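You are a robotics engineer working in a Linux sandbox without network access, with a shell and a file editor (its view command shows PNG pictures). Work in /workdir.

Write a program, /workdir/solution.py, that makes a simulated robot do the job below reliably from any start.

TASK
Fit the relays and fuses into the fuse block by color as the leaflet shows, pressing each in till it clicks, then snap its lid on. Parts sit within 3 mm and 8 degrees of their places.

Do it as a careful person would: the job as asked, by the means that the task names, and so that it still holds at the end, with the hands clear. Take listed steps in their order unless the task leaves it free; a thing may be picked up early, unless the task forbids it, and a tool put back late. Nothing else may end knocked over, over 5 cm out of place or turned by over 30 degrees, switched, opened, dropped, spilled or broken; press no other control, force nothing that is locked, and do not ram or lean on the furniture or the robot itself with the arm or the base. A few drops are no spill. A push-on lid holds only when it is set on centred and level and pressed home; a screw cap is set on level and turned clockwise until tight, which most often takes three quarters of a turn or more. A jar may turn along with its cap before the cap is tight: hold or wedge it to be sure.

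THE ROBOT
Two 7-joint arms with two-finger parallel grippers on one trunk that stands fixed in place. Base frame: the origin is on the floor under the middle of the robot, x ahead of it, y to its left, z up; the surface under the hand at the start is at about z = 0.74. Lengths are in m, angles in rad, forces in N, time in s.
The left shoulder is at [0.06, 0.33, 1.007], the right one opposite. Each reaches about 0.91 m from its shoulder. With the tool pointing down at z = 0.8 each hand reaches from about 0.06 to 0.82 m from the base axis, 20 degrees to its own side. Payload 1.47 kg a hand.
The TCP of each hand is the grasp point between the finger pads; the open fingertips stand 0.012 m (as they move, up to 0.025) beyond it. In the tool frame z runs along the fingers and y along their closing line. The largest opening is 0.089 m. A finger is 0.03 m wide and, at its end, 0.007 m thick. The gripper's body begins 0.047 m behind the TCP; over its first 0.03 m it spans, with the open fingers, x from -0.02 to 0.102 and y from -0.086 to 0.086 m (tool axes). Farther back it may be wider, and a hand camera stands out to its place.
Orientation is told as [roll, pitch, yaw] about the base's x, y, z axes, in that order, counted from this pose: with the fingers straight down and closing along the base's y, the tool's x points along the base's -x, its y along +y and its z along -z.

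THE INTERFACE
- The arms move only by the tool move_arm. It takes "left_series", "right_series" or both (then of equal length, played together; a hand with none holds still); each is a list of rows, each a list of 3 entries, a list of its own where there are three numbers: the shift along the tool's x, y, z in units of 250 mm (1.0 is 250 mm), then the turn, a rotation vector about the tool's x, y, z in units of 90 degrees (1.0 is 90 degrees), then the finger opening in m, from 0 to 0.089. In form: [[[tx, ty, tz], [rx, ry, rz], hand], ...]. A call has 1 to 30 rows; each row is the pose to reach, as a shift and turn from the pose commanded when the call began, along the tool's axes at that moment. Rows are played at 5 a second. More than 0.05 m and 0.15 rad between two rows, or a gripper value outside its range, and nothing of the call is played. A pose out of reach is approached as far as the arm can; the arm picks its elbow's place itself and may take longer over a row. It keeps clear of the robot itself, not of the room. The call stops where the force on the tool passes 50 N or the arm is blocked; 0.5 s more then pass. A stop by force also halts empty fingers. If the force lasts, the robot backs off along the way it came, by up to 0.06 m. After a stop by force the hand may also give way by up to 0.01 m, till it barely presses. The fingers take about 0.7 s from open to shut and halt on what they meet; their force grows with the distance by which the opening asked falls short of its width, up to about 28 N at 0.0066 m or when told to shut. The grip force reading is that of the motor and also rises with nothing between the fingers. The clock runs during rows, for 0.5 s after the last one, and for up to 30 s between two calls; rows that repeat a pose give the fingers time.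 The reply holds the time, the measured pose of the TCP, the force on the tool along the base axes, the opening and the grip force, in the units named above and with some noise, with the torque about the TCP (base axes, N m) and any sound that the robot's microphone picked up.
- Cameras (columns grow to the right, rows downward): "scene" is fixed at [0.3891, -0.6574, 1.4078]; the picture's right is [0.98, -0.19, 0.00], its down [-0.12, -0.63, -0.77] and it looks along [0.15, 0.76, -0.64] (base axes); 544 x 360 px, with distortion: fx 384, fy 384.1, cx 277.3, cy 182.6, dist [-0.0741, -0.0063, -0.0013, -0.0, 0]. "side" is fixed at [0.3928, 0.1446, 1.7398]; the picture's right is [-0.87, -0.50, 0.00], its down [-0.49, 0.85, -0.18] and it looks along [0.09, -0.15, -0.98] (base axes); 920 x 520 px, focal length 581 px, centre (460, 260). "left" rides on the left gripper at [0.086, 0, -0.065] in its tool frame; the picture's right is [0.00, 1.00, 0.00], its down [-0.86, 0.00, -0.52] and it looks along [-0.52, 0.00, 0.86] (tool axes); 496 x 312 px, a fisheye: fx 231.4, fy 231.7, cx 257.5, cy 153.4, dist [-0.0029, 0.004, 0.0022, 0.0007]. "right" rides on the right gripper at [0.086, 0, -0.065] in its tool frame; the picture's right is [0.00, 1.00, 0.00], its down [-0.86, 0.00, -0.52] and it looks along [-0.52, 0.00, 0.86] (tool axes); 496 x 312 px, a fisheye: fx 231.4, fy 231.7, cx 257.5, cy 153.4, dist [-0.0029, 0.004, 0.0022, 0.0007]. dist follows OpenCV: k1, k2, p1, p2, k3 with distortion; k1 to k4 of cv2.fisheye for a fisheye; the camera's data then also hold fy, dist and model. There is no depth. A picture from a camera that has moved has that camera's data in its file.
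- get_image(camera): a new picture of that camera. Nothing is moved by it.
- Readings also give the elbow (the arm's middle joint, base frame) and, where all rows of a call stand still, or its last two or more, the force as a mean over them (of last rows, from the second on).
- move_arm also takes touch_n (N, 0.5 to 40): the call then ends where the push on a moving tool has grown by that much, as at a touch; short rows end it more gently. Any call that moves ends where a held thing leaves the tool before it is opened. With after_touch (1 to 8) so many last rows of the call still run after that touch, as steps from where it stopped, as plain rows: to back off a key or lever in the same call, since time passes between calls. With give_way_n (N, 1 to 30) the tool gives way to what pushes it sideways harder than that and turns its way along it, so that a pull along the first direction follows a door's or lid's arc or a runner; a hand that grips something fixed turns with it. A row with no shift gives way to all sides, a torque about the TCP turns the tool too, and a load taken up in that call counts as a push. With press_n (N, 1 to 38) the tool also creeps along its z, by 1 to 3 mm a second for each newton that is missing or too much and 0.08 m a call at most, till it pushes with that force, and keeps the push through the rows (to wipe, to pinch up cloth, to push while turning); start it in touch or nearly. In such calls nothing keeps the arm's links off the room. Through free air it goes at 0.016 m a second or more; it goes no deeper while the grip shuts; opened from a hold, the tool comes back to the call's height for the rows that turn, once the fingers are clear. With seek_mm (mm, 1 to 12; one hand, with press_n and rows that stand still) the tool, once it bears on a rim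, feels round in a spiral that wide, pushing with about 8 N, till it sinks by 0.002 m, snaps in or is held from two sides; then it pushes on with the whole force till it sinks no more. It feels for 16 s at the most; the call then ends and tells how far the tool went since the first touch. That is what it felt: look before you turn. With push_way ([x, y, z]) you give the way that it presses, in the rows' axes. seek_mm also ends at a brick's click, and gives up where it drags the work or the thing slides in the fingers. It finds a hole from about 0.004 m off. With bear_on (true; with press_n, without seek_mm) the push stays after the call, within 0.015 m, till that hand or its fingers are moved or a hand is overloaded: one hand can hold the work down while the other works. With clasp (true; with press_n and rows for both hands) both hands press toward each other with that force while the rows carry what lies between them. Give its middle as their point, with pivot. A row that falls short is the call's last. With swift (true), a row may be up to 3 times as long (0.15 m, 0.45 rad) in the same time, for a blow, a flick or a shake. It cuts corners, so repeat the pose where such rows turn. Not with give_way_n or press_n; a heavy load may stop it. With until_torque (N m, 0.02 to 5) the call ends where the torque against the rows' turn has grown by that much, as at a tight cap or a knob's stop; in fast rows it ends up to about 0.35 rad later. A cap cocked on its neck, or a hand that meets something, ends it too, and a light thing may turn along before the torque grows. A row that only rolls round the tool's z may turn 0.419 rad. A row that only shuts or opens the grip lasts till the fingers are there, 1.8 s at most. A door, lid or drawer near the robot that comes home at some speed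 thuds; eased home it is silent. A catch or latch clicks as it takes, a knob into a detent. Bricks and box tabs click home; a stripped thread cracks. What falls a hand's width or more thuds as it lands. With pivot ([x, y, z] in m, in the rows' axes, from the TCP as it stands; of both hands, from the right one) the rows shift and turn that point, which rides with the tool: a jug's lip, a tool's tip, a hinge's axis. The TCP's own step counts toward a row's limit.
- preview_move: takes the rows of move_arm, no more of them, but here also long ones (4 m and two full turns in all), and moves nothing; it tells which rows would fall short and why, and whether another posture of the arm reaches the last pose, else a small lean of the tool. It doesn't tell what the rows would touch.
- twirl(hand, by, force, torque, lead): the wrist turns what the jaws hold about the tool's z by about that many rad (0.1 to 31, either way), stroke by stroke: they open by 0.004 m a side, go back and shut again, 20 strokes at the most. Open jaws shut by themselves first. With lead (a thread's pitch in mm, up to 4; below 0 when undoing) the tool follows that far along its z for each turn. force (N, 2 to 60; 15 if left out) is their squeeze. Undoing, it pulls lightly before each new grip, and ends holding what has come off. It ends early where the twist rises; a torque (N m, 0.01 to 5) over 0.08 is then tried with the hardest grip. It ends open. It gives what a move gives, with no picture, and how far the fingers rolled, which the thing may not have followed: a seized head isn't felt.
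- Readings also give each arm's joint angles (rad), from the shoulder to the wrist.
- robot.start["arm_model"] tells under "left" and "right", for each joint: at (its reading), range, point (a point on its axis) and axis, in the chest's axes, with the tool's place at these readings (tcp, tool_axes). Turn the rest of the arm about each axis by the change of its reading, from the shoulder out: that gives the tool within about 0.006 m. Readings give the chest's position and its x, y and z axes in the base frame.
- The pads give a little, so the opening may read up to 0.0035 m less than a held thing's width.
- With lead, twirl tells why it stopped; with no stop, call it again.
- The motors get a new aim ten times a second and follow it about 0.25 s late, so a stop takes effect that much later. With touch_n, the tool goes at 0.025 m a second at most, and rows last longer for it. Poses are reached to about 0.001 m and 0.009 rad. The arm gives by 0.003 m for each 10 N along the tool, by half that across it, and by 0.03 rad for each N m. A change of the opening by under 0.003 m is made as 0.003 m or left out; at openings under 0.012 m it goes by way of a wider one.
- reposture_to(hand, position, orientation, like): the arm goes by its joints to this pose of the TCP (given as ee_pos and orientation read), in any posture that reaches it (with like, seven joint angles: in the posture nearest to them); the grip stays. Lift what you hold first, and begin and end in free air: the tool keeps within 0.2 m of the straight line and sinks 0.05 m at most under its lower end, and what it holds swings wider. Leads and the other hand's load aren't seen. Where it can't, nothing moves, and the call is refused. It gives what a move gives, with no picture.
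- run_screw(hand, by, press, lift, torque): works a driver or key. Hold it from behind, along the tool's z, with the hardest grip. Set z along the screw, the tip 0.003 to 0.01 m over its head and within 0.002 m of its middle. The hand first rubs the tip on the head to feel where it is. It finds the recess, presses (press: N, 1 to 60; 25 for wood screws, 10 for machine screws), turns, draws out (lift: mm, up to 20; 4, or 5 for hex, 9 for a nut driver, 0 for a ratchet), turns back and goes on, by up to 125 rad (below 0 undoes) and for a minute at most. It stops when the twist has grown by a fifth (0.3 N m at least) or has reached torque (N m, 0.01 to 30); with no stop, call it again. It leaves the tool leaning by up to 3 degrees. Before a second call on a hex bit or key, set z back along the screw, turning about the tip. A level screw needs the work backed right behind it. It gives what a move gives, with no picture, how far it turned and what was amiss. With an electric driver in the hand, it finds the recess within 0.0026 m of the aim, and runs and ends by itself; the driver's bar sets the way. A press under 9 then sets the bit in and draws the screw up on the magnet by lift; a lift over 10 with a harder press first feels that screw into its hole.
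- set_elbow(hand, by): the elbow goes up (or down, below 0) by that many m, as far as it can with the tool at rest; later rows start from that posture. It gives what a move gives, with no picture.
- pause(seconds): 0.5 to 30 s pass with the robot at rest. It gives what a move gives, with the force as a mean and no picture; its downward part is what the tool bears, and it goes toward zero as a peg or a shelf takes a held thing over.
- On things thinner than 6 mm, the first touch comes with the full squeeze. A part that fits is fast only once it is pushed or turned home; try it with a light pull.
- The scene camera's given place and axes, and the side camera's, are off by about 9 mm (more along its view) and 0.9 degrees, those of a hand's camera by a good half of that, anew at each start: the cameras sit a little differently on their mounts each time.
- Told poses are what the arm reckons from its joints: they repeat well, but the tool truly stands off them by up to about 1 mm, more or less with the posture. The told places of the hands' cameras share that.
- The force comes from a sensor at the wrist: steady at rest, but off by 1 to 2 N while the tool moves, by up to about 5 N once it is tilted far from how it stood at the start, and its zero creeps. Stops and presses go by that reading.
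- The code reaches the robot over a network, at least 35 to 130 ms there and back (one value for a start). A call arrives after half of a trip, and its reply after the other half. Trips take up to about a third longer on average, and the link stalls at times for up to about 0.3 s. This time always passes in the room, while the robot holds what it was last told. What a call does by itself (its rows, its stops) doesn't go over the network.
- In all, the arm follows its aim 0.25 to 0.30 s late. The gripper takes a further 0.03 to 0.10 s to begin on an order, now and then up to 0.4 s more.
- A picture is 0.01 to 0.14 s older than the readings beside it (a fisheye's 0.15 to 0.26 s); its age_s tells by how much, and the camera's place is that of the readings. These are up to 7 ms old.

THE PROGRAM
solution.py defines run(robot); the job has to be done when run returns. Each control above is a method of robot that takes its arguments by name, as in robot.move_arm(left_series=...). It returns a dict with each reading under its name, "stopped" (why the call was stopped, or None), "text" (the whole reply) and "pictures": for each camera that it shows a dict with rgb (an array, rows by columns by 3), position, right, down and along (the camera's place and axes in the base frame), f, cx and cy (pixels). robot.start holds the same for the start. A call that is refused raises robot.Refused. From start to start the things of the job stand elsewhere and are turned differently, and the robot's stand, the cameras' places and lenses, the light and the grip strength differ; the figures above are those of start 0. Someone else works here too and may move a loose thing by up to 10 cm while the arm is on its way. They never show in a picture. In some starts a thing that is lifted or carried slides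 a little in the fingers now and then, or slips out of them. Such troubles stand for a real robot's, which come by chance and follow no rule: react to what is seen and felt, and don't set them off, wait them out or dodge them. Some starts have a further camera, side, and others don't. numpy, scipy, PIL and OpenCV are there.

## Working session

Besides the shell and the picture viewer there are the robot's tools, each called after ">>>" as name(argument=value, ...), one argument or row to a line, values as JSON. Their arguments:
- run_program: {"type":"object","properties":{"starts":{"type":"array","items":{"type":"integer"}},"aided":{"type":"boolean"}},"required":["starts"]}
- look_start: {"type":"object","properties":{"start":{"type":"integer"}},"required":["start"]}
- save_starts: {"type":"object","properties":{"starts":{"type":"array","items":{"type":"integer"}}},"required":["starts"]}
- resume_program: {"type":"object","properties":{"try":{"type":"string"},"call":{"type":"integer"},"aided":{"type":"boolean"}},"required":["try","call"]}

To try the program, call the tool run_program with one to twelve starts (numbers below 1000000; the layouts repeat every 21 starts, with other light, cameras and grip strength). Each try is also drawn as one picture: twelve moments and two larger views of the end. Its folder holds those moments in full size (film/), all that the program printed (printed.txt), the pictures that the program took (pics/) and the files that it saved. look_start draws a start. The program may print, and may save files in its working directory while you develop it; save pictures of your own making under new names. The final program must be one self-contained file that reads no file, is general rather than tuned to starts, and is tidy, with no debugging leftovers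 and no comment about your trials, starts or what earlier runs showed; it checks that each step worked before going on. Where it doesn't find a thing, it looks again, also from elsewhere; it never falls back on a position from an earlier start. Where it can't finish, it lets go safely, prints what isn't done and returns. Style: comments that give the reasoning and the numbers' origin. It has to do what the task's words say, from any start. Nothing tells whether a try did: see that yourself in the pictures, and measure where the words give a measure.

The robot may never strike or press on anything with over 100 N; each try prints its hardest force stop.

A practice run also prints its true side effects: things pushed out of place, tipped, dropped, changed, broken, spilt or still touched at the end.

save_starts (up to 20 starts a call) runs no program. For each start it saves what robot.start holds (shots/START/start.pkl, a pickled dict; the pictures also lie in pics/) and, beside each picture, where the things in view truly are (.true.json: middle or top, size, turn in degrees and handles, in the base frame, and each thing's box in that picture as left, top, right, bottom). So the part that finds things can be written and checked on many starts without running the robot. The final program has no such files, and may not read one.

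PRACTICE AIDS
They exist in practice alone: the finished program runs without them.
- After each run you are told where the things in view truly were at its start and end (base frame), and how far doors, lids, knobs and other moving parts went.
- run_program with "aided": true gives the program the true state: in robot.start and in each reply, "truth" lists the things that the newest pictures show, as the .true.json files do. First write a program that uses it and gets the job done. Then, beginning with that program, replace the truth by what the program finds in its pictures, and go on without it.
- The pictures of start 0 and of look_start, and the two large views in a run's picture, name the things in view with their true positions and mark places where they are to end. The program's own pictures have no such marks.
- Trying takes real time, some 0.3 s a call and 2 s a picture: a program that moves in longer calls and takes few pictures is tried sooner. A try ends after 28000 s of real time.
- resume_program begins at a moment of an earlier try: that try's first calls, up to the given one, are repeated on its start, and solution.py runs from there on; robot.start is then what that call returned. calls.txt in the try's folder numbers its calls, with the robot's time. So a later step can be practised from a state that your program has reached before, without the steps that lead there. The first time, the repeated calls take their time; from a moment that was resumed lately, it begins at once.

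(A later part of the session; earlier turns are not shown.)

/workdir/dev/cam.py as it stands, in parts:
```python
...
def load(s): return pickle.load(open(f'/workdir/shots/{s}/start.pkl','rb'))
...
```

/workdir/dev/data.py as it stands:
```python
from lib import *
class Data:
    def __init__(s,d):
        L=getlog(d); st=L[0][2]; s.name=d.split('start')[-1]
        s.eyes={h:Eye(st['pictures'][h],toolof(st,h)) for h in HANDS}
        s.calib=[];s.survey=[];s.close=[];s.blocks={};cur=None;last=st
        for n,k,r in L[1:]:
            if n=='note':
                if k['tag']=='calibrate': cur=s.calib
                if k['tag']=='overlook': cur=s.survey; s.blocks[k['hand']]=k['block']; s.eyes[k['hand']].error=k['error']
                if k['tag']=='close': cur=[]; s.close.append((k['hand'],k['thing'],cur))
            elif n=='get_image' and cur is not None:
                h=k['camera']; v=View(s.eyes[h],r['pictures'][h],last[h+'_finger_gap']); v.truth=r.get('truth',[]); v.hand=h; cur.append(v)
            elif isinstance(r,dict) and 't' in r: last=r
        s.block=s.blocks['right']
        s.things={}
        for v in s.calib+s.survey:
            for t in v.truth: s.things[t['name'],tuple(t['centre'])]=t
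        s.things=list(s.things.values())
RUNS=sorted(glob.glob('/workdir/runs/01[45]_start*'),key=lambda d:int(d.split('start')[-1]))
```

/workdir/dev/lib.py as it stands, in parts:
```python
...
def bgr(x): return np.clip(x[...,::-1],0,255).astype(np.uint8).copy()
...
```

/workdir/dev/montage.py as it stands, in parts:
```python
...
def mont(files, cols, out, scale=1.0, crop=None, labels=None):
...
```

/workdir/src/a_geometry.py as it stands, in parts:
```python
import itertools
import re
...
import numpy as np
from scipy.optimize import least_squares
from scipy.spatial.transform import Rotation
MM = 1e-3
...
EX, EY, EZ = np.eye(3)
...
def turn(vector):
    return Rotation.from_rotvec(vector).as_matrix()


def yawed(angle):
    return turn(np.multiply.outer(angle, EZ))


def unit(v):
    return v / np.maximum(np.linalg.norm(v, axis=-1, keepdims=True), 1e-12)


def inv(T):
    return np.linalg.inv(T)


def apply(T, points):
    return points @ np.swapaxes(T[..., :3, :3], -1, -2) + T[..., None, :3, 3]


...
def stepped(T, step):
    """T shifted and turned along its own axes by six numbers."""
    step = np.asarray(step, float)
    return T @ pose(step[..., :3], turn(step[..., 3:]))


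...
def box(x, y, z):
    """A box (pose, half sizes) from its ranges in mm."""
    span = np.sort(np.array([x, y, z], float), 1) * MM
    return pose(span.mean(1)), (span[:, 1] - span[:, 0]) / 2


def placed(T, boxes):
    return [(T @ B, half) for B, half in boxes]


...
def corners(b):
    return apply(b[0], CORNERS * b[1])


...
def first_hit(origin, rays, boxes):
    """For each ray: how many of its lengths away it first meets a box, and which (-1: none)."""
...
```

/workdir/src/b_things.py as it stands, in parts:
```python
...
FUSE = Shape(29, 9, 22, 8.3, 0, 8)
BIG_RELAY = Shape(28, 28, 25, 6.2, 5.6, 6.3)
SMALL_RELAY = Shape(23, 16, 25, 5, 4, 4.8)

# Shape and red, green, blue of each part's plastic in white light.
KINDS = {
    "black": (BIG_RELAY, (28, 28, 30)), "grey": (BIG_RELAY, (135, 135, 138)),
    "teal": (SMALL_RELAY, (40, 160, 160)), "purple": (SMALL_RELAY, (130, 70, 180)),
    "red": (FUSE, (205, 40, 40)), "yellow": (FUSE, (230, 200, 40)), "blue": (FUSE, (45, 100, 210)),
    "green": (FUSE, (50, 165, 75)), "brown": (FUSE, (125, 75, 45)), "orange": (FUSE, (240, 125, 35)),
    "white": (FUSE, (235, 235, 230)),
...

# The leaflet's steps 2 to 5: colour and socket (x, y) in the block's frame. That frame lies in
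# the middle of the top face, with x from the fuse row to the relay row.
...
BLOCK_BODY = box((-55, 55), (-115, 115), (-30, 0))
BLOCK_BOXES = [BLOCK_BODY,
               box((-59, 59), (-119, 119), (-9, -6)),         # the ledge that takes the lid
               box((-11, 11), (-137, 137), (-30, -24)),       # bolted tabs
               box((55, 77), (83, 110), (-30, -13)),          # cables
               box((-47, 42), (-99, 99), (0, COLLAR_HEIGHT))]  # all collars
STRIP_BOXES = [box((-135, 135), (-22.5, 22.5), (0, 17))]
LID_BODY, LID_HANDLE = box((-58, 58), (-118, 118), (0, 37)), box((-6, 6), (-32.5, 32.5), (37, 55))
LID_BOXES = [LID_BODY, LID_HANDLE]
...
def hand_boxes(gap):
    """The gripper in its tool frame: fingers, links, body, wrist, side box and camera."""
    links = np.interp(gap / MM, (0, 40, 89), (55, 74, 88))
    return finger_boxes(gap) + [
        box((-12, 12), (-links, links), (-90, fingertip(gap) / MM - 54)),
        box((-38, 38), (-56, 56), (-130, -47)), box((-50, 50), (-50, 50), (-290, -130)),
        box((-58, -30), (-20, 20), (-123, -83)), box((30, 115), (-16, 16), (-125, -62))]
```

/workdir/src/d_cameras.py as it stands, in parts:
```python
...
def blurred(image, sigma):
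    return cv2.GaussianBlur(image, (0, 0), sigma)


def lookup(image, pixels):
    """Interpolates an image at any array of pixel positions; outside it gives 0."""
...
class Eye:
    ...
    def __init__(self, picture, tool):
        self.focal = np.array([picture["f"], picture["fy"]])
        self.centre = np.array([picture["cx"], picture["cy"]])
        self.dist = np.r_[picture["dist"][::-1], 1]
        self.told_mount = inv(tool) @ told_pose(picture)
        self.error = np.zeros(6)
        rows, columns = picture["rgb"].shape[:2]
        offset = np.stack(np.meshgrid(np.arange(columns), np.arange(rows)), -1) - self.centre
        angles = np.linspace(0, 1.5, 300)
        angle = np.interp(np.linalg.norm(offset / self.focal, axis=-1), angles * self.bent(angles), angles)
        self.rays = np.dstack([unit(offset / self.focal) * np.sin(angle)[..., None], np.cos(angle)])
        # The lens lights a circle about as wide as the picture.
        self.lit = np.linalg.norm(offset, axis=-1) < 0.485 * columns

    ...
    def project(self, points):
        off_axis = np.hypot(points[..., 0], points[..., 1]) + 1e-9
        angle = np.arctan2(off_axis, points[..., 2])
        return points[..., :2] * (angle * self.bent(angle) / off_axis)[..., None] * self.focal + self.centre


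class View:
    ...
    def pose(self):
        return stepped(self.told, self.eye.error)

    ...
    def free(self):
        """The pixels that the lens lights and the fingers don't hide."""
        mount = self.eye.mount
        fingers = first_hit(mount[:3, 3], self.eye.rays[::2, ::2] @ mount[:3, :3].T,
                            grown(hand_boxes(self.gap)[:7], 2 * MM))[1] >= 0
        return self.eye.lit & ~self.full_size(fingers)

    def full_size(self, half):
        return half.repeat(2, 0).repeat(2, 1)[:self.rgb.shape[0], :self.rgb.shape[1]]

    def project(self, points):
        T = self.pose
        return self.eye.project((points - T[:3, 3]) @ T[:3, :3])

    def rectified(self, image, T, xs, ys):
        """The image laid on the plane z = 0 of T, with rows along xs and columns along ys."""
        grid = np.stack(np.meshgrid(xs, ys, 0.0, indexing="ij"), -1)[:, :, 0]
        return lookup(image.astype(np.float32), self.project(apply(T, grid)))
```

View /workdir/view/a.png

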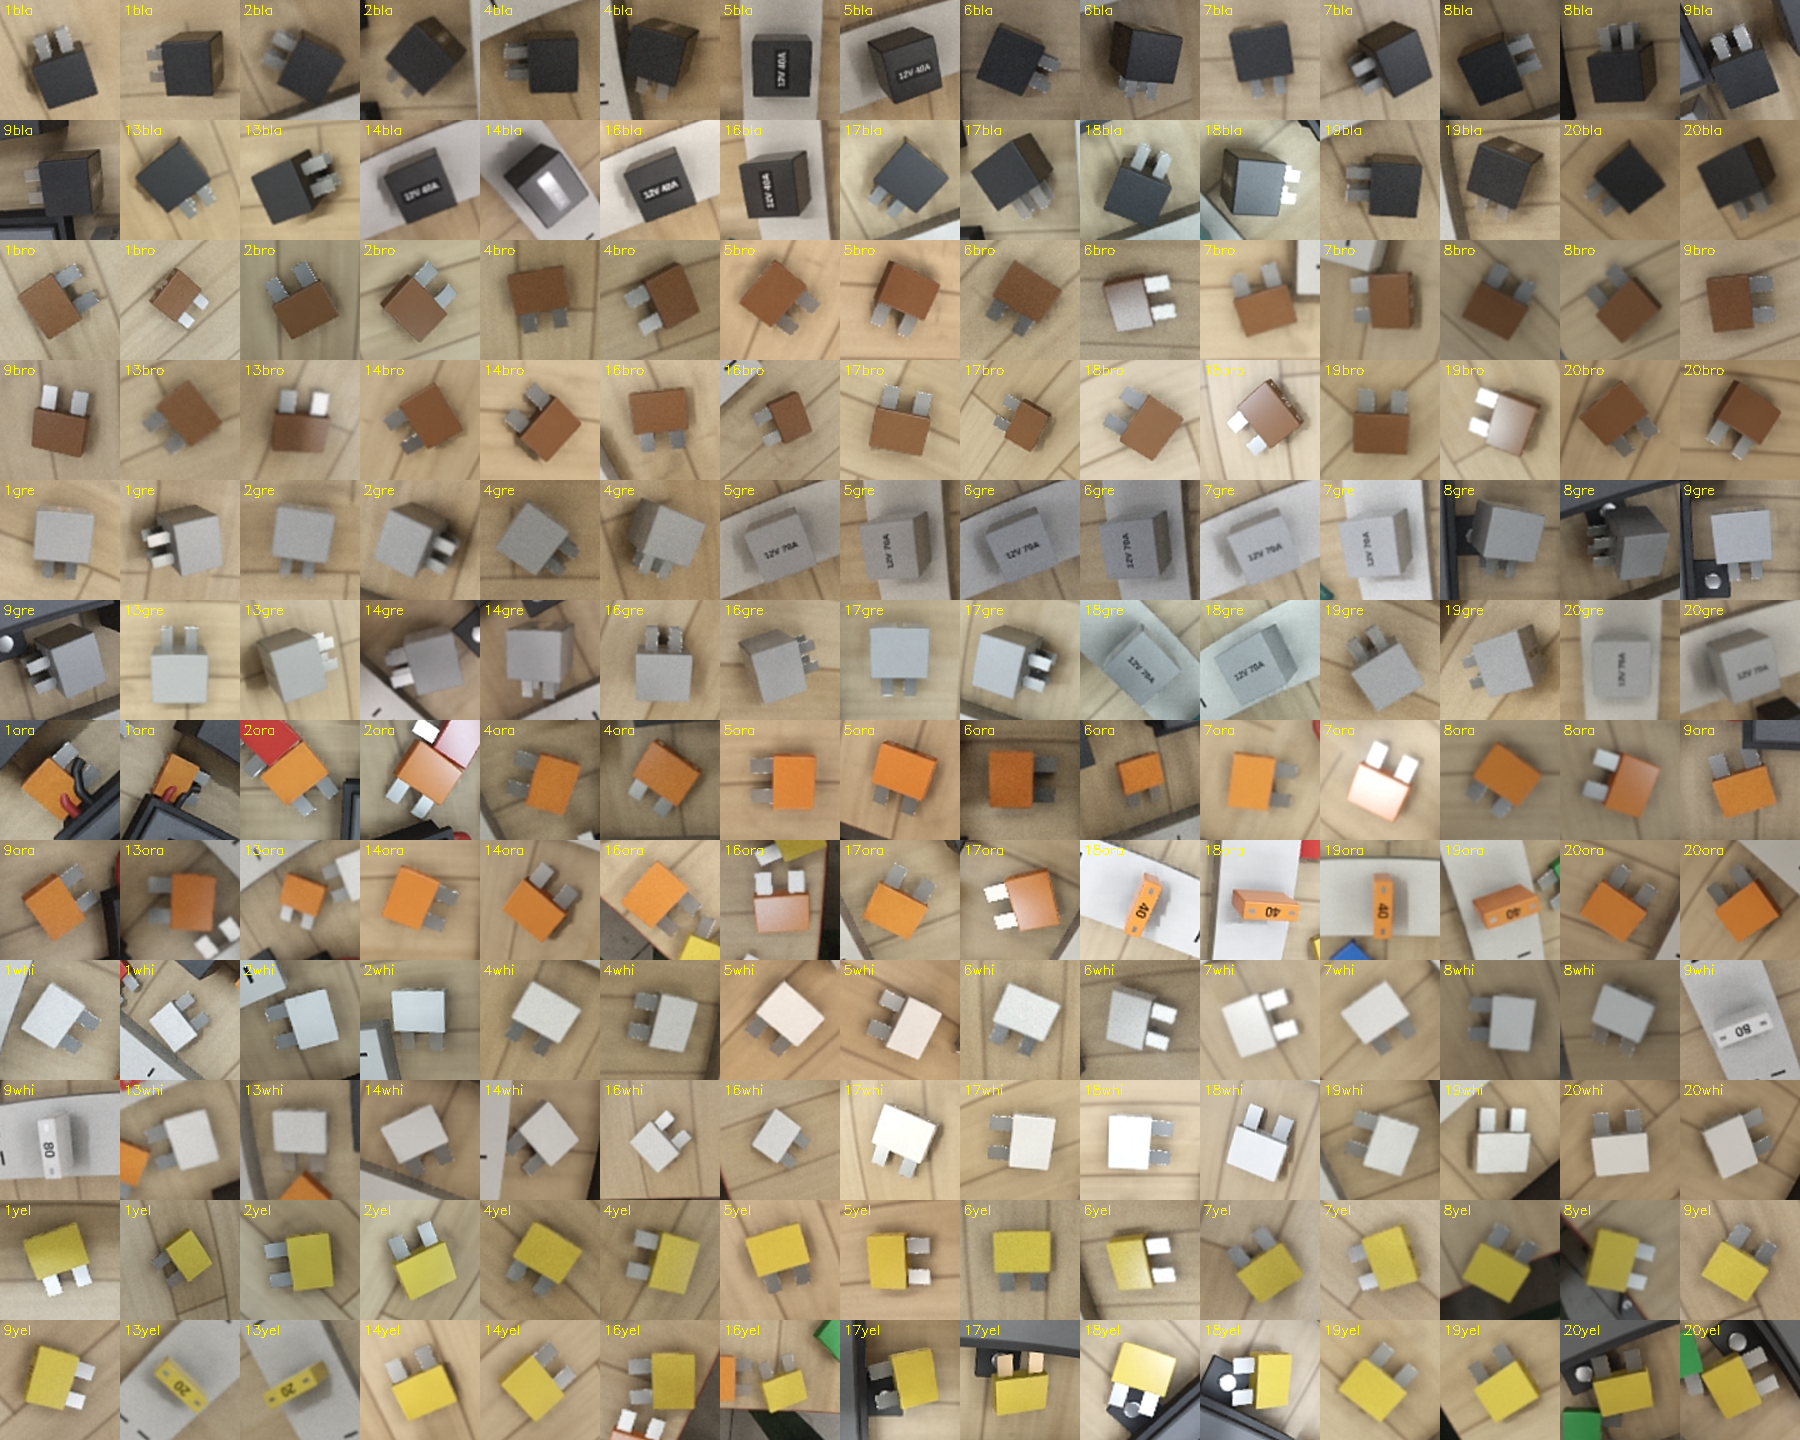

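```bash
cd /workdir; cat >> dev/data.py <<'E'
def ispart(t): return t['name'].endswith(('fuse','relay'))
def truepose(t):
    sh=KINDS[t['name'].split()[0]][0]; a=np.radians(t['yaw'])
    if t['tilt']<45: R=yawed(a+np.pi/2)
    else:
        tl=np.radians(t['tilt']); z=np.array([-np.cos(a)*np.sin(tl),-np.sin(a)*np.sin(tl),np.cos(tl)]); x=np.array([-np.sin(a),np.cos(a),0]); R=np.stack([x,np.cross(z,x),z],1)
    c=np.array(t['centre'],float)
    if t['tilt']==90 and t['foot_top_z'][1]-0.74<sh.size[1]+.001: c[2]=0.74+sh.size[1]/2
    return pose(c,R)@pose(-sh.hull[0][:3,3])
def truelid(t): return pose([*t['centre'][:2],0.74],yawed(np.radians(t['yaw']+90)))
def truestrips(B): return [B@pose([0.053,s*0.205,-0.03]) for s in(1,-1)]
E
cat > dev/t1.py <<'E'
from data import *
import collections
out=collections.defaultdict(list); rng=np.random.default_rng(0)
for d in RUNS:
    D=Data(d); wb=collections.defaultdict(list)
    for v in D.survey+[v for _,_,V in D.close for v in V]:
        T=v.pose; rays=v.eye.rays[::2,::2]@T[:3,:3].T
        boxes=placed(D.block,[box((-270,230),(-380,300),(-60,-30)),BLOCK_BODY]); names=['wood','block']
        for S in truestrips(D.block): boxes+=placed(S,STRIP_BOXES); names+=['strip']
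        for t in v.truth:
            if t['name']=='fuse block lid': boxes+=placed(truelid(t),LID_BOXES); names+=['lid']*2
            if ispart(t):
                k=t['name'].split()[0]; b=KINDS[k][0].boxes; boxes+=placed(truepose(t),b); names+=[k]+['metal']*(len(b)-1)
        r,w=first_hit(T[:3,3],rays,boxes); w[~v.free()[::2,::2]]=-1
        img=blurred(v.rgb,0.8)[::2,::2]
        wood=np.median(img[w==0],0); wb[v.hand].append(wood)
        for k,n in enumerate(names):
            m=cv2.erode((w==k).astype(np.uint8),np.ones((3,3),np.uint8))>0
            m&=(r<0.32)
            if m.any():
                px=img[m]; px=px[rng.permutation(len(px))[:(12 if k>3 else 60)]]
                out[n].append(np.log((px+8)/(wood+8)))
    print(D.name,*[(np.median(x,0).astype(int),np.round(np.std(np.log(x).mean(1)),2),np.round(np.std(np.log(np.array(x)[:,0]/np.array(x)[:,2])),3)) for x in wb.values()])
out={k:np.vstack(v) for k,v in out.items()}
pickle.dump(out,open('dev/colours.pkl','wb'))
ims=[]
def feat(x): return x.mean(1),x[:,0]-x[:,1],(x[:,0]+x[:,1])/2-x[:,2]
for k,x in out.items():
    l,a,b=feat(x); col=np.clip(np.exp(x)*(178,150,115)-8,0,255)[:,::-1]
    im=np.full((240,480,3),(60,90,60),np.uint8)
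    for g in np.arange(-2,2.1,.5):
        for o in(0,240): cv2.line(im,(int(o+120+g*60),0),(int(o+120+g*60),240),(40,60,40) if g else (0,0,0))
        cv2.line(im,(0,int(120-g*60)),(480,int(120-g*60)),(40,60,40) if g else (0,0,0))
    for i in rng.permutation(len(x))[:6000]:
        for u,vv in((120+a[i]*60,120-b[i]*60),(360+l[i]*60,120-b[i]*60)):
            if 0<=u<480 and 0<=vv<240: im[int(vv),int(u)]=(255,255,255)
    ims.append(im)
    print(k,len(x),np.round(np.percentile(l,[2,25,50,75,98]),2),np.round(np.percentile(a,[5,50,95]),2),np.round(np.percentile(b,[5,50,95]),2), np.round(np.exp(np.median(x,0))*(188,158,123)-8))
mont(ims,4,'view/a.png',labels=list(out))
E
python dev/t1.py
```

```text
1 (array([174, 163, 140]), np.float32(0.09), np.float32(0.016)) (array([188, 166, 133]), np.float32(0.04), np.float32(0.009))
2 (array([162, 151, 126]), np.float32(0.07), np.float32(0.014)) (array([167, 146, 114]), np.float32(0.05), np.float32(0.011))
4 (array([153, 135, 104]), np.float32(0.07), np.float32(0.013)) (array([156, 132,  99]), np.float32(0.06), np.float32(0.013))
5 (array([183, 155, 120]), np.float32(0.06), np.float32(0.022)) (array([160, 136, 104]), np.float32(0.04), np.float32(0.008))
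6 (array([170, 153, 123]), np.float32(0.09), np.float32(0.019)) (array([142, 126, 102]), np.float32(0.05), np.float32(0.008))
7 (array([187, 168, 137]), np.float32(0.06), np.float32(0.014)) (array([183, 165, 137]), np.float32(0.05), np.float32(0.009))
8 (array([128, 116,  93]), np.float32(0.09), np.float32(0.019)) (array([139, 122,  96]), np.float32(0.09), np.float32(0.012))
9 (array([166, 148, 123]), np.float32(0.06), np.float32(0.011)) (array([165, 149, 124]), np.float32(0.07), np.float32(0.01))
13 (array([165, 148, 122]), np.float32(0.07), np.float32(0.009)) (array([192, 174, 139]), np.float32(0.04), np.float32(0.014))
14 (array([179, 156, 123]), np.float32(0.09), np.float32(0.017)) (array([174, 149, 120]), np.float32(0.03), np.float32(0.011))
16 (array([173, 154, 123]), np.float32(0.07), np.float32(0.015)) (array([199, 174, 137]), np.float32(0.03), np.float32(0.008))
17 (array([187, 168, 135]), np.float32(0.07), np.float32(0.017)) (array([194, 182, 151]), np.float32(0.07), np.float32(0.007))
18 (array([204, 189, 163]), np.float32(0.06), np.float32(0.012)) (array([179, 173, 146]), np.float32(0.03), np.float32(0.012))
19 (array([180, 163, 130]), np.float32(0.05), np.float32(0.012)) (array([177, 158, 127]), np.float32(0.06), np.float32(0.009))
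20 (array([156, 134, 104]), np.float32(0.06), np.float32(0.012)) (array([159, 137, 105]), np.float32(0.07), np.float32(0.009))
wood 32400 [-0.61 -0.08  0.    0.06  0.15] [-0.03 -0.    0.04] [-0.06 -0.    0.06] [180. 150. 115.]
strip 31730 [-0.62  0.1   0.2   0.25  0.33] [-0.12 -0.1  -0.02] [-0.26 -0.22 -0.07] [195. 181. 167.]
red 2223 [-1.13 -0.58 -0.49 -0.38  0.26] [0.22 0.8  0.98] [-0.08  0.3   0.41] [187.  62.  53.]
metal 14901 [-0.7  -0.2  -0.05  0.19  0.56] [-0.14 -0.1  -0.01] [-0.29 -0.23 -0.  ] [152. 141. 126.]
blue 1636 [-0.91 -0.35 -0.29 -0.21  0.24] [-0.77 -0.6  -0.21] [-1.15 -0.96 -0.5 ] [ 65. 109. 172.]
white 1699 [-0.35  0.29  0.34  0.38  0.48] [-0.13 -0.11 -0.06] [-0.27 -0.24 -0.14] [223. 208. 193.]
lid 4671 [-1.7  -1.37 -0.75 -0.55 -0.26] [-0.14 -0.11  0.03] [-0.32 -0.27 -0.03] [69. 64. 62.]
block 25077 [-1.68 -1.11 -0.52 -0.3  -0.09] [-0.16 -0.12 -0.01] [-0.34 -0.29 -0.1 ] [88. 83. 80.]
green 2303 [-1.19 -0.49 -0.4  -0.31  0.21] [-0.95 -0.74 -0.17] [-0.23 -0.11  0.05] [ 73. 146.  80.]
yellow 2123 [-0.93 -0.19 -0.05  0.01  0.34] [-0.09 -0.01  0.06] [-0.2   0.52  0.7 ] [203. 172.  73.]
brown 1774 [-1.18 -0.59 -0.52 -0.43  0.14] [-0.01  0.2   0.25] [-0.15  0.24  0.31] [126.  84.  54.]
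orange 2454 [-0.99 -0.28 -0.17 -0.09  0.35] [0.05 0.3  0.46] [-0.08  0.55  0.71] [213. 130.  61.]
black 3853 [-1.61 -1.21 -0.95 -0.78 -0.26] [-0.14 -0.1   0.05] [-0.32 -0.25  0.04] [56. 51. 48.]
grey 2254 [-1.06 -0.44 -0.05  0.08  0.18] [-0.14 -0.11 -0.03] [-0.3  -0.25 -0.1 ] [148. 138. 131.]
purple 1196 [-1.23 -0.33 -0.22 -0.12  0.04] [0.04 0.19 0.29] [-0.76 -0.62 -0.37] [125.  83. 148.]
teal 1954 [-1.21 -0.37 -0.22 -0.15  0.06] [-0.91 -0.72 -0.41] [-0.69 -0.57 -0.32] [ 74. 146. 141.]
```

View /workdir/view/a.png

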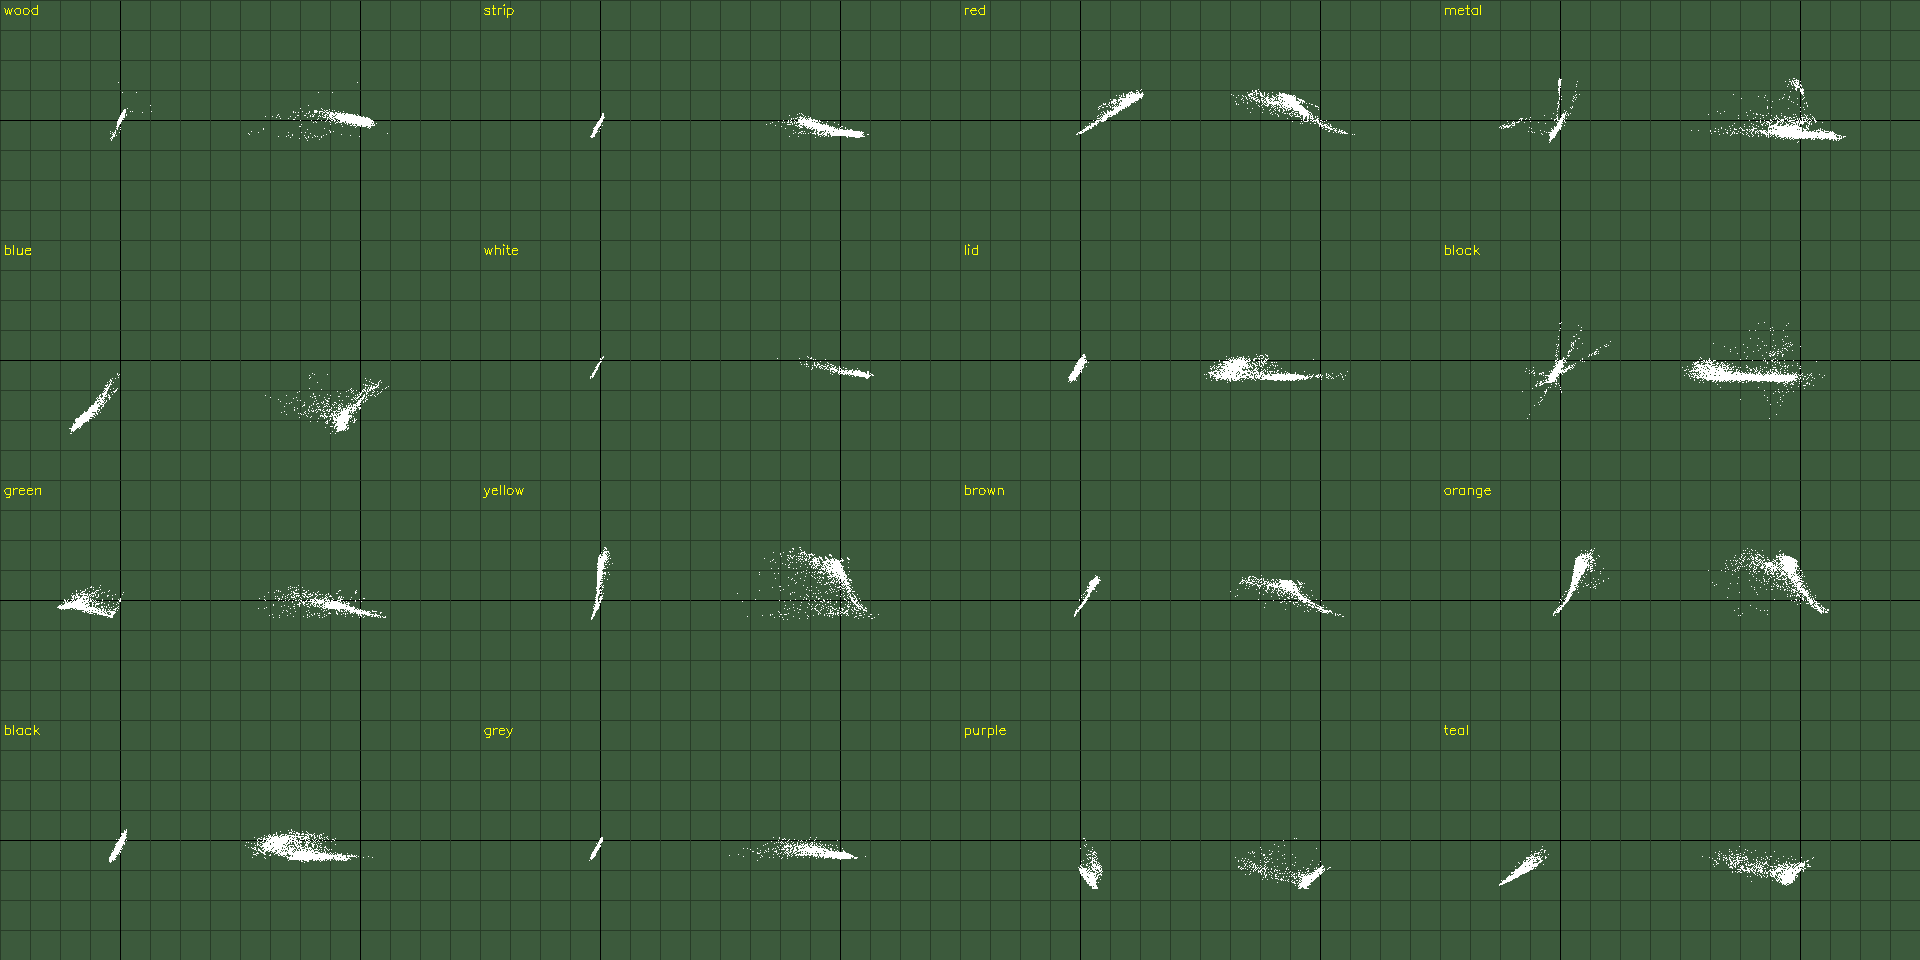

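```bash
cd /workdir; cat > dev/t1.py <<'E'
from data import *
ims=[];lab=[]
for d in RUNS:
    if d.split('start')[-1] not in('4','7','13','16','2','8'): continue
    D=Data(d); xs=np.arange(0.42,-0.36,-0.0016); ys=np.arange(0.45,-0.55,-0.0016); P=D.block@pose(-0.03*EZ)
    best=np.full((len(xs),len(ys)),0.); im=np.zeros((len(xs),len(ys),3))
    G=apply(P,np.stack(np.meshgrid(xs,ys,0.,indexing='ij'),-1)[:,:,0])
    for v in D.survey+D.calib:
        w=(v.rectified(v.free(),P,xs,ys)>.99)*unit(v.pose[:3,3]-G)[...,2]; m=w>best
        im[m]=v.rectified(v.rgb,P,xs,ys)[m]; best[m]=w[m]
    im=bgr(im)
    for x in np.arange(-.3,.41,.1):
        for y in np.arange(-.5,.41,.1): cv2.drawMarker(im,(int((ys[0]-y)/.0016),int((xs[0]-x)/.0016)),(0,0,255),cv2.MARKER_CROSS,6)
    ims.append(im); lab.append(D.name)
mont(ims,3,'view/a.png',labels=lab)
for d in RUNS:
    D=Data(d)
    for t in D.things:
        if 'leaflet' in t['name']: print(D.name,np.array(t['centre'])-D.block[:3,3],t['size'],t['yaw'],t['tilt'],t['foot_top_z'])
C=pickle.load(open('dev/colours.pkl','rb'))
for k,x in C.items():
    l=x.mean(1); m=(l>np.percentile(l,45))&(l<np.percentile(l,75)); print(k,np.round(np.exp(np.median(x[m],0))*(178,160,133)-8).astype(int),end='; ')
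E
python dev/t1.py
```

```text
1 [0.3472 0.0081 0.1035] [0.42, 0.193, 0.265] -90.0 0 [0.74, 1.005]
2 [ 0.337  -0.0716  0.1029] [0.42, 0.193, 0.265] -89.0 0 [0.74, 1.005]
4 [0.3492 0.0247 0.1034] [0.42, 0.193, 0.265] -90.0 0 [0.74, 1.005]
5 [0.345  0.     0.1034] [0.42, 0.193, 0.265] -90.0 0 [0.74, 1.005]
6 [0.3399 0.0287 0.1029] [0.42, 0.193, 0.265] -90.0 0 [0.74, 1.005]
7 [ 0.3342 -0.0006  0.1023] [0.42, 0.193, 0.265] -90.0 0 [0.74, 1.005]
8 [0.3449 0.0002 0.1023] [0.42, 0.193, 0.265] -90.0 0 [0.74, 1.005]
9 [ 0.3402 -0.0181  0.1027] [0.42, 0.193, 0.265] -92.0 0 [0.74, 1.005]
13 [ 0.3451 -0.0005  0.1023] [0.42, 0.193, 0.265] -90.0 0 [0.74, 1.005]
14 [0.3351 0.0051 0.1026] [0.42, 0.193, 0.265] -90.0 0 [0.74, 1.005]
16 [ 0.3397 -0.0103  0.1035] [0.42, 0.193, 0.265] -91.0 0 [0.74, 1.005]
17 [ 0.349  -0.0134  0.1019] [0.42, 0.193, 0.265] -90.0 0 [0.74, 1.005]
18 [ 0.345  -0.0002  0.1032] [0.42, 0.193, 0.265] -90.0 0 [0.74, 1.005]
19 [ 0.3528 -0.0271  0.1028] [0.42, 0.193, 0.265] -90.0 0 [0.74, 1.005]
20 [0.3455 0.0004 0.104 ] [0.42, 0.193, 0.265] -90.0 0 [0.74, 1.005]
wood [173 156 129]; strip [187 186 185]; red [181  66  61]; metal [154 154 149]; blue [ 64 113 188]; white [213 214 215]; lid [70 71 75]; block [ 94  96 101]; green [ 71 152  90]; yellow [197 180  80]; brown [122  87  60]; orange [207 137  69]; black [56 56 57]; grey [151 153 156]; purple [121  88 164]; teal [ 71 152 159]; 
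```

View /workdir/view/a.png

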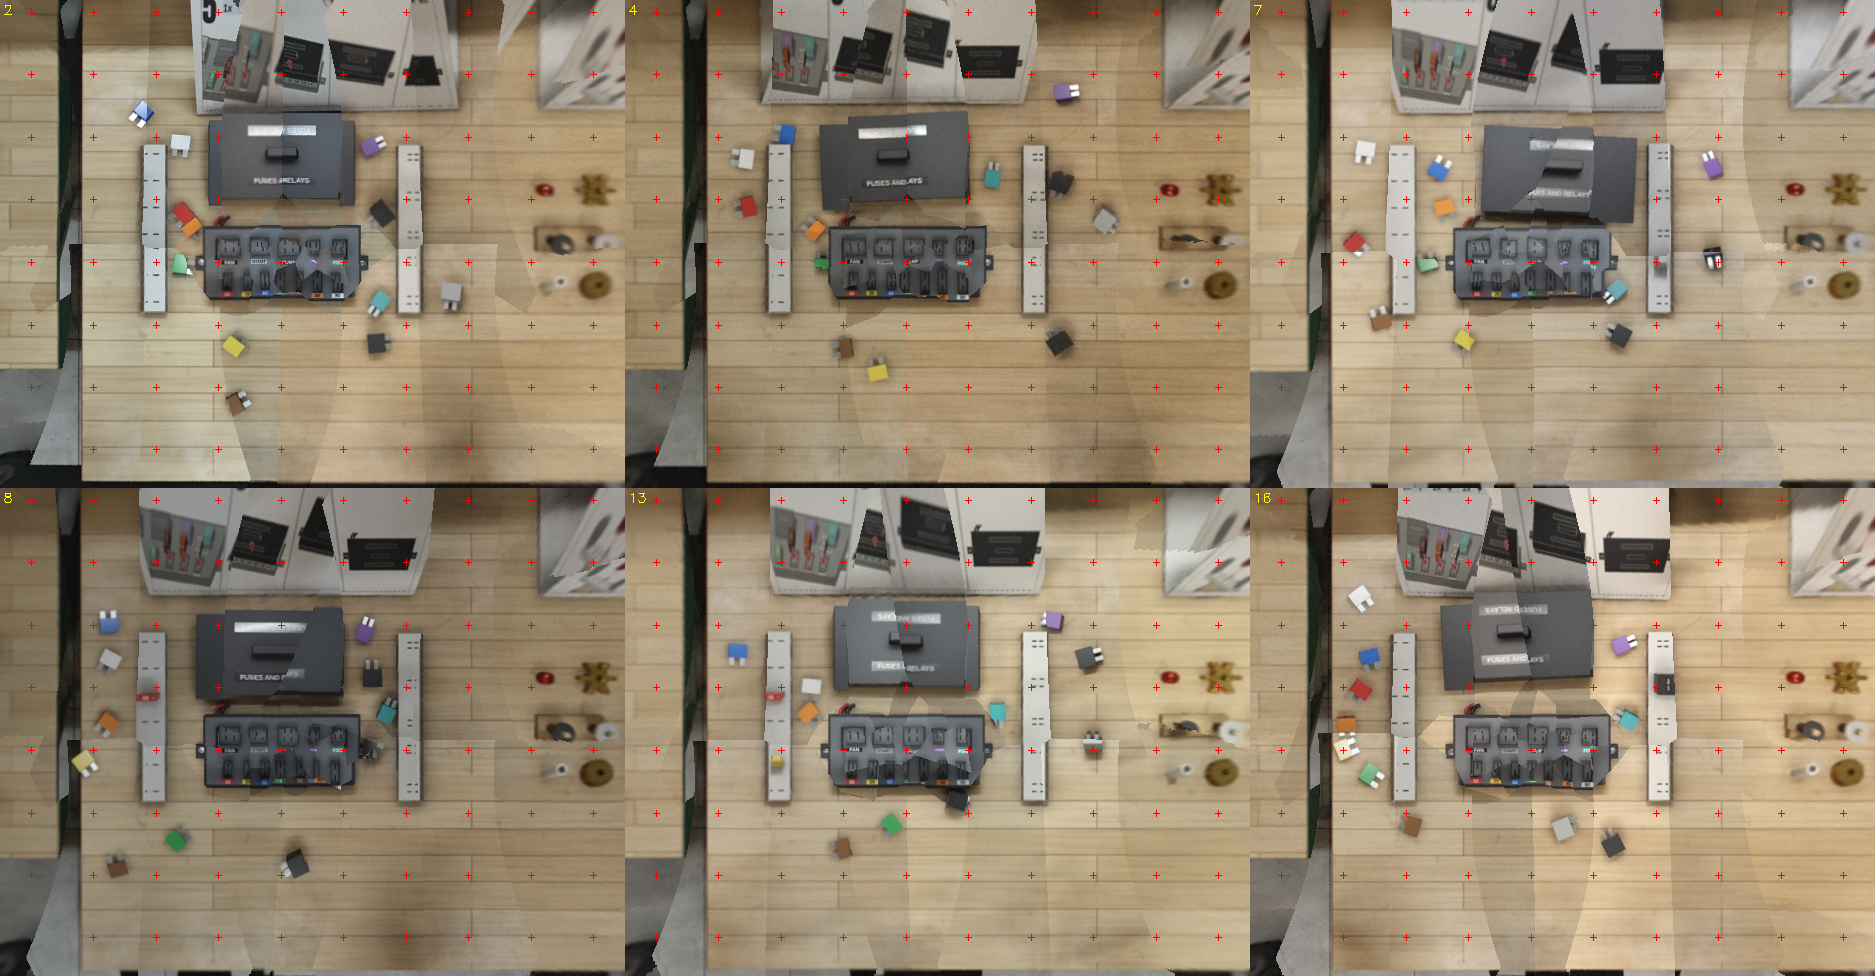

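```bash
cd /workdir; python - <<'E'
p='/workdir/src/b_things.py'; s=open(p).read()
a=s.index('# Shape and red'); b=s.index("# The leaflet's steps")
s=s[:a]+'''# Each part's shape, and its red, green and blue under a light in which the table's wood reads WOOD.
WOOD = np.array([170.0, 152.0, 125.0])
KINDS = {
    "black": (BIG_RELAY, (36, 36, 38)), "grey": (BIG_RELAY, (146, 148, 151)),
    "teal": (SMALL_RELAY, (60, 148, 155)), "purple": (SMALL_RELAY, (116, 80, 160)),
    "red": (FUSE, (178, 56, 52)), "yellow": (FUSE, (195, 176, 70)), "blue": (FUSE, (56, 108, 186)),
    "green": (FUSE, (62, 148, 82)), "brown": (FUSE, (118, 82, 54)), "orange": (FUSE, (205, 130, 60)),
    "white": (FUSE, (211, 212, 213)),
}

'''+s[b:]
s=s.replace('''STRIP_BOXES = [box((-135, 135), (-22.5, 22.5), (0, 17))]
''','''STRIP_BOX = box((-135, 135), (-20, 20), (0, 17))
# The leaflet's frame lies in its face, at the middle of its foot; it leans back by 28 degrees.
LEAFLET_LEAN, LEAFLET_FACE = turn(0.49 * EY), box((0, 1), (-210, 210), (0, 300))
''')
open(p,'w').write(s)
p='/workdir/src/a_geometry.py'; s=open(p).read()
s=s.replace("from scipy.optimize","from scipy.ndimage import gaussian_filter\nfrom scipy.optimize")
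open(p,'w').write(s)
E
cat > src/f_fitting.py <<'E'


# ---------------------------------------------------------------- telling things by colour and outline

STUFFS = {"wood": WOOD, "paper": (186, 186, 185), "dark": (40, 40, 43), "metal": (150, 150, 147),
          **{kind: colour for kind, (_, colour) in KINDS.items()}}
# Colour space: log brightness, red against green and yellow against blue, all relative to the wood.
CELL_LOW, CELL_SIZE, CELLS = np.array([-2.2, -1.3, -1.4]), np.array([0.08, 0.03, 0.04]), (39, 87, 63)


def colour_cell(rgb, wood):
    r, g, b = np.moveaxis(np.log((rgb + 8) / (wood + 8)), -1, 0)
    index = (np.stack([(r + g + b) / 3, r - g, (r + g) / 2 - b], -1) - CELL_LOW) / CELL_SIZE
    return np.ravel_multi_index(tuple(np.moveaxis(index.astype(int), -1, 0)), CELLS, mode="clip")


@functools.lru_cache(None)
def colour_density(stuff):
    """How often a stuff shows each colour, from a simple model of the light.

    A face is either lit from above, with some glare off the lamps, or shaded and tinted by the wood.
    """
    rng, n = np.random.default_rng(0), 60000

    def scatter(median, spread):
        return median * np.exp(rng.normal(0, spread, (n, 1)))

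    shaded = rng.random((n, 1)) < (0.12 if stuff == "wood" else 0.3)
    tint = (WOOD / WOOD.mean()) ** (2.2 * rng.random((n, 1)) * (0.3 if stuff == "wood" else 1))
    light = np.where(shaded, scatter(0.35, 0.7) * tint, scatter(0.95, 0.8 if stuff == "metal" else 0.3))
    glare = np.where(shaded, scatter(0.002, 1.0), scatter(0.012, 1.0 if stuff == "wood" else 1.7))
    rgb = 255 * np.minimum((np.array(STUFFS[stuff]) / 255) ** 2.2 * light + glare, 1.3) ** (1 / 2.2)
    if stuff != "wood":     # cameras differ in saturation, which also shifts the wood that all is measured by
        grey = rgb.mean(1, keepdims=True)
        rgb = grey * (rgb / grey) ** scatter(1, 0.12) * (WOOD / WOOD.mean()) ** rng.normal(0, 0.15, (n, 1))
    counts = np.bincount(colour_cell(rgb, WOOD), minlength=np.prod(CELLS)).reshape(CELLS) / n
    return (0.95 * gaussian_filter(counts, 0.7) + 0.05 * gaussian_filter(counts, 2.5)).ravel().astype(np.float32)


class Sight:
    """A view read against the things known to stand in it: pairs of box and stuff."""

    def __init__(self, view, known):
        self.view, self.pose, self.maps = view, view.pose, {}
        known = known + [(b, "dark") for b in placed(view.tool, hand_boxes(view.gap)[:7])]
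        depth, which = first_hit(self.pose[:3, 3], view.eye.rays[::2, ::2] @ self.pose[:3, :3].T,
                                 [b for b, _ in known])
        stuff = np.array([name for _, name in known] + ["nothing"])[which]
        self.depth = (view.full_size(np.minimum(depth, 9)) * view.eye.lit).astype(np.float32)
        smooth = blurred(view.rgb, 0.7)
        # The wood's colour, warm but not strongly so, is the measure of this picture's light.
        table = smooth[::2, ::2][(stuff == "wood") & (depth < 0.6)]
        warmth = np.log((table[:, 0] + 1) / (table[:, 2] + 1))
        table = table[(warmth > 0.13) & (warmth < 0.55) & (table[:, 1] > 70)]
        if len(table) > 1000:
            view.eye.wood = np.median(table, 0)
        self.wood = view.eye.wood
        self.cell = colour_cell(smooth, self.wood)
        self.expected = sum(view.full_size(blurred((stuff == name).astype(np.float32), 1.0)) * self.density(name)
                            for name in set(stuff.ravel()) - {"nothing"})

    def density(self, stuff):
        return colour_density(stuff)[self.cell] + 2e-7

    def likeness(self, stuff):
        """From 1 where a pixel can only be this stuff to -1 where it can't be; 0 if it may be either."""
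        other = sum(colour_density(name) for name in STUFFS if name != stuff)[self.cell]
        ratio = self.density(stuff) / (self.expected + 0.02 * other + 2e-6)
        return np.tanh(np.log(ratio) / 2.5).astype(np.float32)

    def map(self, stuff, blur):
        if (stuff, blur) not in self.maps:
            self.maps[stuff, blur] = self.edges(blur) if stuff == "edges" else blurred(self.likeness(stuff), blur)
        return self.maps[stuff, blur]

    def edges(self, blur):
        """The gradient's strength and way (as a doubled angle), over brightness and colour."""
        r, g, b = np.moveaxis(blurred(self.view.rgb, blur) * (WOOD / self.wood).astype(np.float32), -1, 0)
        down, across = np.gradient(np.dstack([(r + g + b) / 3, 1.2 * (r - g), 1.2 * ((r + g) / 2 - b)]), axis=(0, 1))
        field = np.dstack([(across ** 2 - down ** 2).sum(-1), (2 * across * down).sum(-1)])
        return (field * blur / np.sqrt(np.linalg.norm(field, axis=-1, keepdims=True) * blur + 1e-6)).astype(np.float32)


class Outline:
    """Sample points on the faces and edges of a box, and of further boxes or thin plates on it."""

    def __init__(self, body, extras=(), extra_stuff=None, samples=4):
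        self.body, self.extra_stuff = body, extra_stuff
        faces, edges = [], []
        for extra, (B, half) in [(False, body)] + [(True, b) for b in extras]:
            centre, n = B[:3, 3], 2 if extra else samples
            spots, axes = (2 * np.arange(n) + 1) / n - 1, np.diag(half)
            for k, (i, j) in enumerate(((1, 2), (0, 2), (0, 1))):
                if min(half[i], half[j]) > MM:
                    faces += [(centre + s * axes[k] + u * axes[i] + v * axes[j],
                               s * np.eye(3)[k] * 4 * half[i] * half[j] / n ** 2, extra)
                              for s in (-1, 1) for u in spots for v in spots]
                if half[k] > MM:
                    edges += [(centre + u * axes[k] + s * axes[i] + t * axes[j], np.eye(3)[k] * 2 * half[k] / n,
                               s * np.eye(3)[i], t * np.eye(3)[j], extra)
                              for s in (-1, 1) for t in (-1, 1) for u in spots]
        self.points, self.areas, self.extra = [np.array(c, np.float32) for c in zip(*faces)]
        self.rims, self.lengths, self.side_a, self.side_b, self.extra_rim = [
            np.array(c, np.float32) for c in zip(*edges)]
        self.area = np.linalg.norm(self.areas[self.extra == 0], axis=1).sum() / 4    # mean silhouette
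        self.length = 4 * np.sqrt(self.area)

    def evidence(self, sight, stuff, poses, blur):
        """For each pose: how well a thing of this stuff there explains the picture (about 1 if it is there).

        Faces count by their colour, edges by the gradient across them, and the silhouette also by
        the step in colour from inside to outside. What is hidden counts for nothing.
        """
        in_camera = (inv(sight.pose) @ poses).astype(np.float32)
        eye = inv(in_camera)[:, None, :3, 3]
        centre, half = self.body[0][:3, 3].astype(np.float32), self.body[1].astype(np.float32)

        def pixels(points):
            return sight.view.eye.project(apply(in_camera, points)).astype(np.float32)

        def visible(points, at, extra):
            rays = eye - points
            clear = lookup(sight.depth, at) > np.linalg.norm(rays, axis=-1) - 2 * MM
            d = rays[:, extra > 0] + 1e-9
            mid, span = (centre - points[extra > 0]) / d, (half - 0.1 * MM) / np.abs(d)
            near, far = (mid - span).max(-1), (mid + span).min(-1)
            clear[:, extra > 0] &= (near > far) | (far < 0)
            return clear, unit(rays)

        def likeness(at, extra):
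            value = lookup(sight.map(stuff, blur), at)
            value[:, extra > 0] = lookup(sight.map(self.extra_stuff or stuff, blur), at[:, extra > 0])
            return value

        at = pixels(self.points)
        clear, rays = visible(self.points, at, self.extra)
        region = (clear * np.maximum((rays * self.areas).sum(-1), 0) * likeness(at, self.extra)).sum(1)

        rays = unit(eye - self.rims)
        across = np.cross(self.lengths, rays)
        length = np.linalg.norm(across, axis=-1)
        step = 1.5 * blur * np.linalg.norm(eye, axis=-1) / sight.view.eye.focal[0]
        out = unit(across) * (np.sign((across * (self.side_a + self.side_b)).sum(-1)) * step)[..., None]
        inner, outer = pixels(self.rims - out), pixels(self.rims + out)
        at, (u, v) = (inner + outer) / 2, np.moveaxis(unit(outer - inner), -1, 0)
        field = lookup(sight.map("edges", blur), at)
        sharp = np.log1p(np.maximum(field[..., 0] * (u * u - v * v) + field[..., 1] * 2 * u * v, 0) / 3) - 0.5
        a, b = (rays * self.side_a).sum(-1), (rays * self.side_b).sum(-1)
        silhouette, crease = a * b < 0, np.clip(np.minimum(a, b) / 0.25, 0, 1) * (self.extra_rim == 0)
        contrast = (likeness(inner, self.extra_rim) - likeness(outer, self.extra_rim)) / 2
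        rim = (visible(self.rims, at, self.extra_rim)[0] * length
               * (silhouette * (0.7 * sharp + contrast) + 0.5 * crease * sharp)).sum(1)
        return 0.4 * region / self.area + 0.3 * rim / self.length

    def score(self, sights, stuff, poses, blur):
        return np.mean([self.evidence(sight, stuff, poses, blur) for sight in sights], 0)

    def refine(self, sights, stuff, T, axes, spread, blur, penalty=None, rounds=8):
        """Climbs to the best pose near T by ever smaller random steps. Returns (score, pose).

        spread gives the size of the first steps along and about the given axes; 0 holds one fixed.
        """
        rng = np.random.default_rng(0)
        frame = pose(apply(T, self.body[0][None, :3, 3])[0], axes)
        mean, size = np.zeros(6), np.array(spread, float)

        def rate(steps):
            poses = stepped(frame, steps) @ inv(frame) @ T
            return self.score(sights, stuff, poses, blur) - (penalty(steps) if penalty else 0), poses

        for _ in range(rounds):
            steps = mean + size * np.vstack([np.zeros(6), rng.normal(size=(16 * np.count_nonzero(spread), 6))])
            best = steps[np.argsort(-rate(steps)[0])[:len(steps) // 7]]
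            mean, size = best.mean(0), 0.35 * size + 0.6 * best.std(0) + 0.3 * np.abs(best.mean(0) - mean)
        score, poses = rate(mean[None])
        return score[0], poses[0]


OUTLINES = {shape: Outline(shape.body, shape.blades, "metal") for shape in (FUSE, BIG_RELAY, SMALL_RELAY)}
LID_OUTLINE = Outline(LID_BODY, [LID_HANDLE], samples=10)
STRIP_OUTLINE, LEAFLET_OUTLINE = Outline(STRIP_BOX, samples=10), Outline(LEAFLET_FACE, samples=16)
E
sed -i 's/^import itertools/import functools\nimport itertools/' src/a_geometry.py
sed -i 's/^        self.error = np.zeros(6)$/        self.error, self.wood = np.zeros(6), WOOD/' src/d_cameras.py
sed -i 's/STRIP_BOXES/[STRIP_BOX]/' dev/*.py
cat >> dev/data.py <<'E'
def statics(D,lid=True):
    K=[(b,'wood') for b in placed(D.block,[box((-350,600),(-700,330),(-60,-30))])]+[(b,'dark') for b in placed(D.block,BLOCK_BOXES[:3])]
    if lid:
        K+=[(b,'paper') for S in truestrips(D.block) for b in placed(S,[STRIP_BOX])]
        for t in D.things:
            if t['name']=='fuse block lid': l=t
            if 'leaflet' in t['name']: K+=[(b,'paper') for b in placed(pose([*t['centre'][:2],.74],yawed(np.radians(t['yaw']+90)))@pose(-.0965*EX,LEAFLET_LEAN),[LEAFLET_FACE])]
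        K+=[(b,'dark') for b in placed(truelid(l),LID_BOXES)]
    return K
def overlay(v,items,scale=2,centre=None,r=48):
    im=cv2.resize(bgr(v.rgb),None,fx=scale,fy=scale,interpolation=cv2.INTER_CUBIC)
    for boxes,col in items:
        for b in boxes:
            c=corners(b)
            for i in range(8):
                for k in(1,2,4):
                    if not i&k:
                        u=(v.project(np.linspace(c[i],c[i|k],8))+.5)*scale-.5
                        cv2.polylines(im,[np.round(u*16).astype(np.int32)],False,col,1,cv2.LINE_AA,4)
    if centre is not None:
        u=np.clip(((v.project(centre))*scale).astype(int),0,[im.shape[1],im.shape[0]]); R=int(r*scale)
        im=cv2.copyMakeBorder(im,R,R,R,R,0)[u[1]:u[1]+2*R,u[0]:u[0]+2*R]
    return im
E
cat > dev/t1.py <<'E'
from data import *
D=Data(RUNS[2]); v=D.survey[1]
t=time.time(); S=Sight(v,statics(D)); print(time.time()-t)
t=time.time(); S=Sight(v,statics(D)); print(time.time()-t)
ims=[overlay(v,[([b for b,_ in statics(D)][1:],(0,255,0))],1)];lab=['']
for k in('wood','brown','white','grey','black','metal','orange','yellow'):
    t=time.time(); m=S.map(k,1.0); ims.append(cv2.cvtColor(((m+1)*127).astype(np.uint8),8)); lab.append(k)
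print(time.time()-t)
mont(ims,3,'view/a.png',labels=lab)
h,t,V=D.close[0]; Ss=[Sight(v,statics(D)) for v in V]; k=t['name'].split()[0]; O=OUTLINES[KINDS[k][0]]
T=truepose(t); O.score(Ss,k,T[None],1.)
t0=time.time(); O.score(Ss,k,np.array([T]*1000),1.); print('1000',time.time()-t0)
t0=time.time(); print(O.refine(Ss,k,T,np.eye(3),[.002,.002,0,0,0,.1],1.),time.time()-t0,T)
E
python dev/t1.py
```

```text
0.1054069995880127
0.06094932556152344
0.0009753704071044922
1000 0.1074981689453125
(np.float32(0.61493397), array([[-0.3322,  0.    ,  0.9432,  0.6601],
       [-0.9432, -0.    , -0.3322, -0.2172],
       [ 0.    , -1.    ,  0.    ,  0.754 ],
       [ 0.    ,  0.    ,  0.    ,  1.    ]])) 0.04401850700378418 [[-0.342   0.      0.9397  0.6599]
 [-0.9397 -0.     -0.342  -0.2178]
 [ 0.     -1.      0.      0.754 ]
 [ 0.      0.      0.      1.    ]]
```

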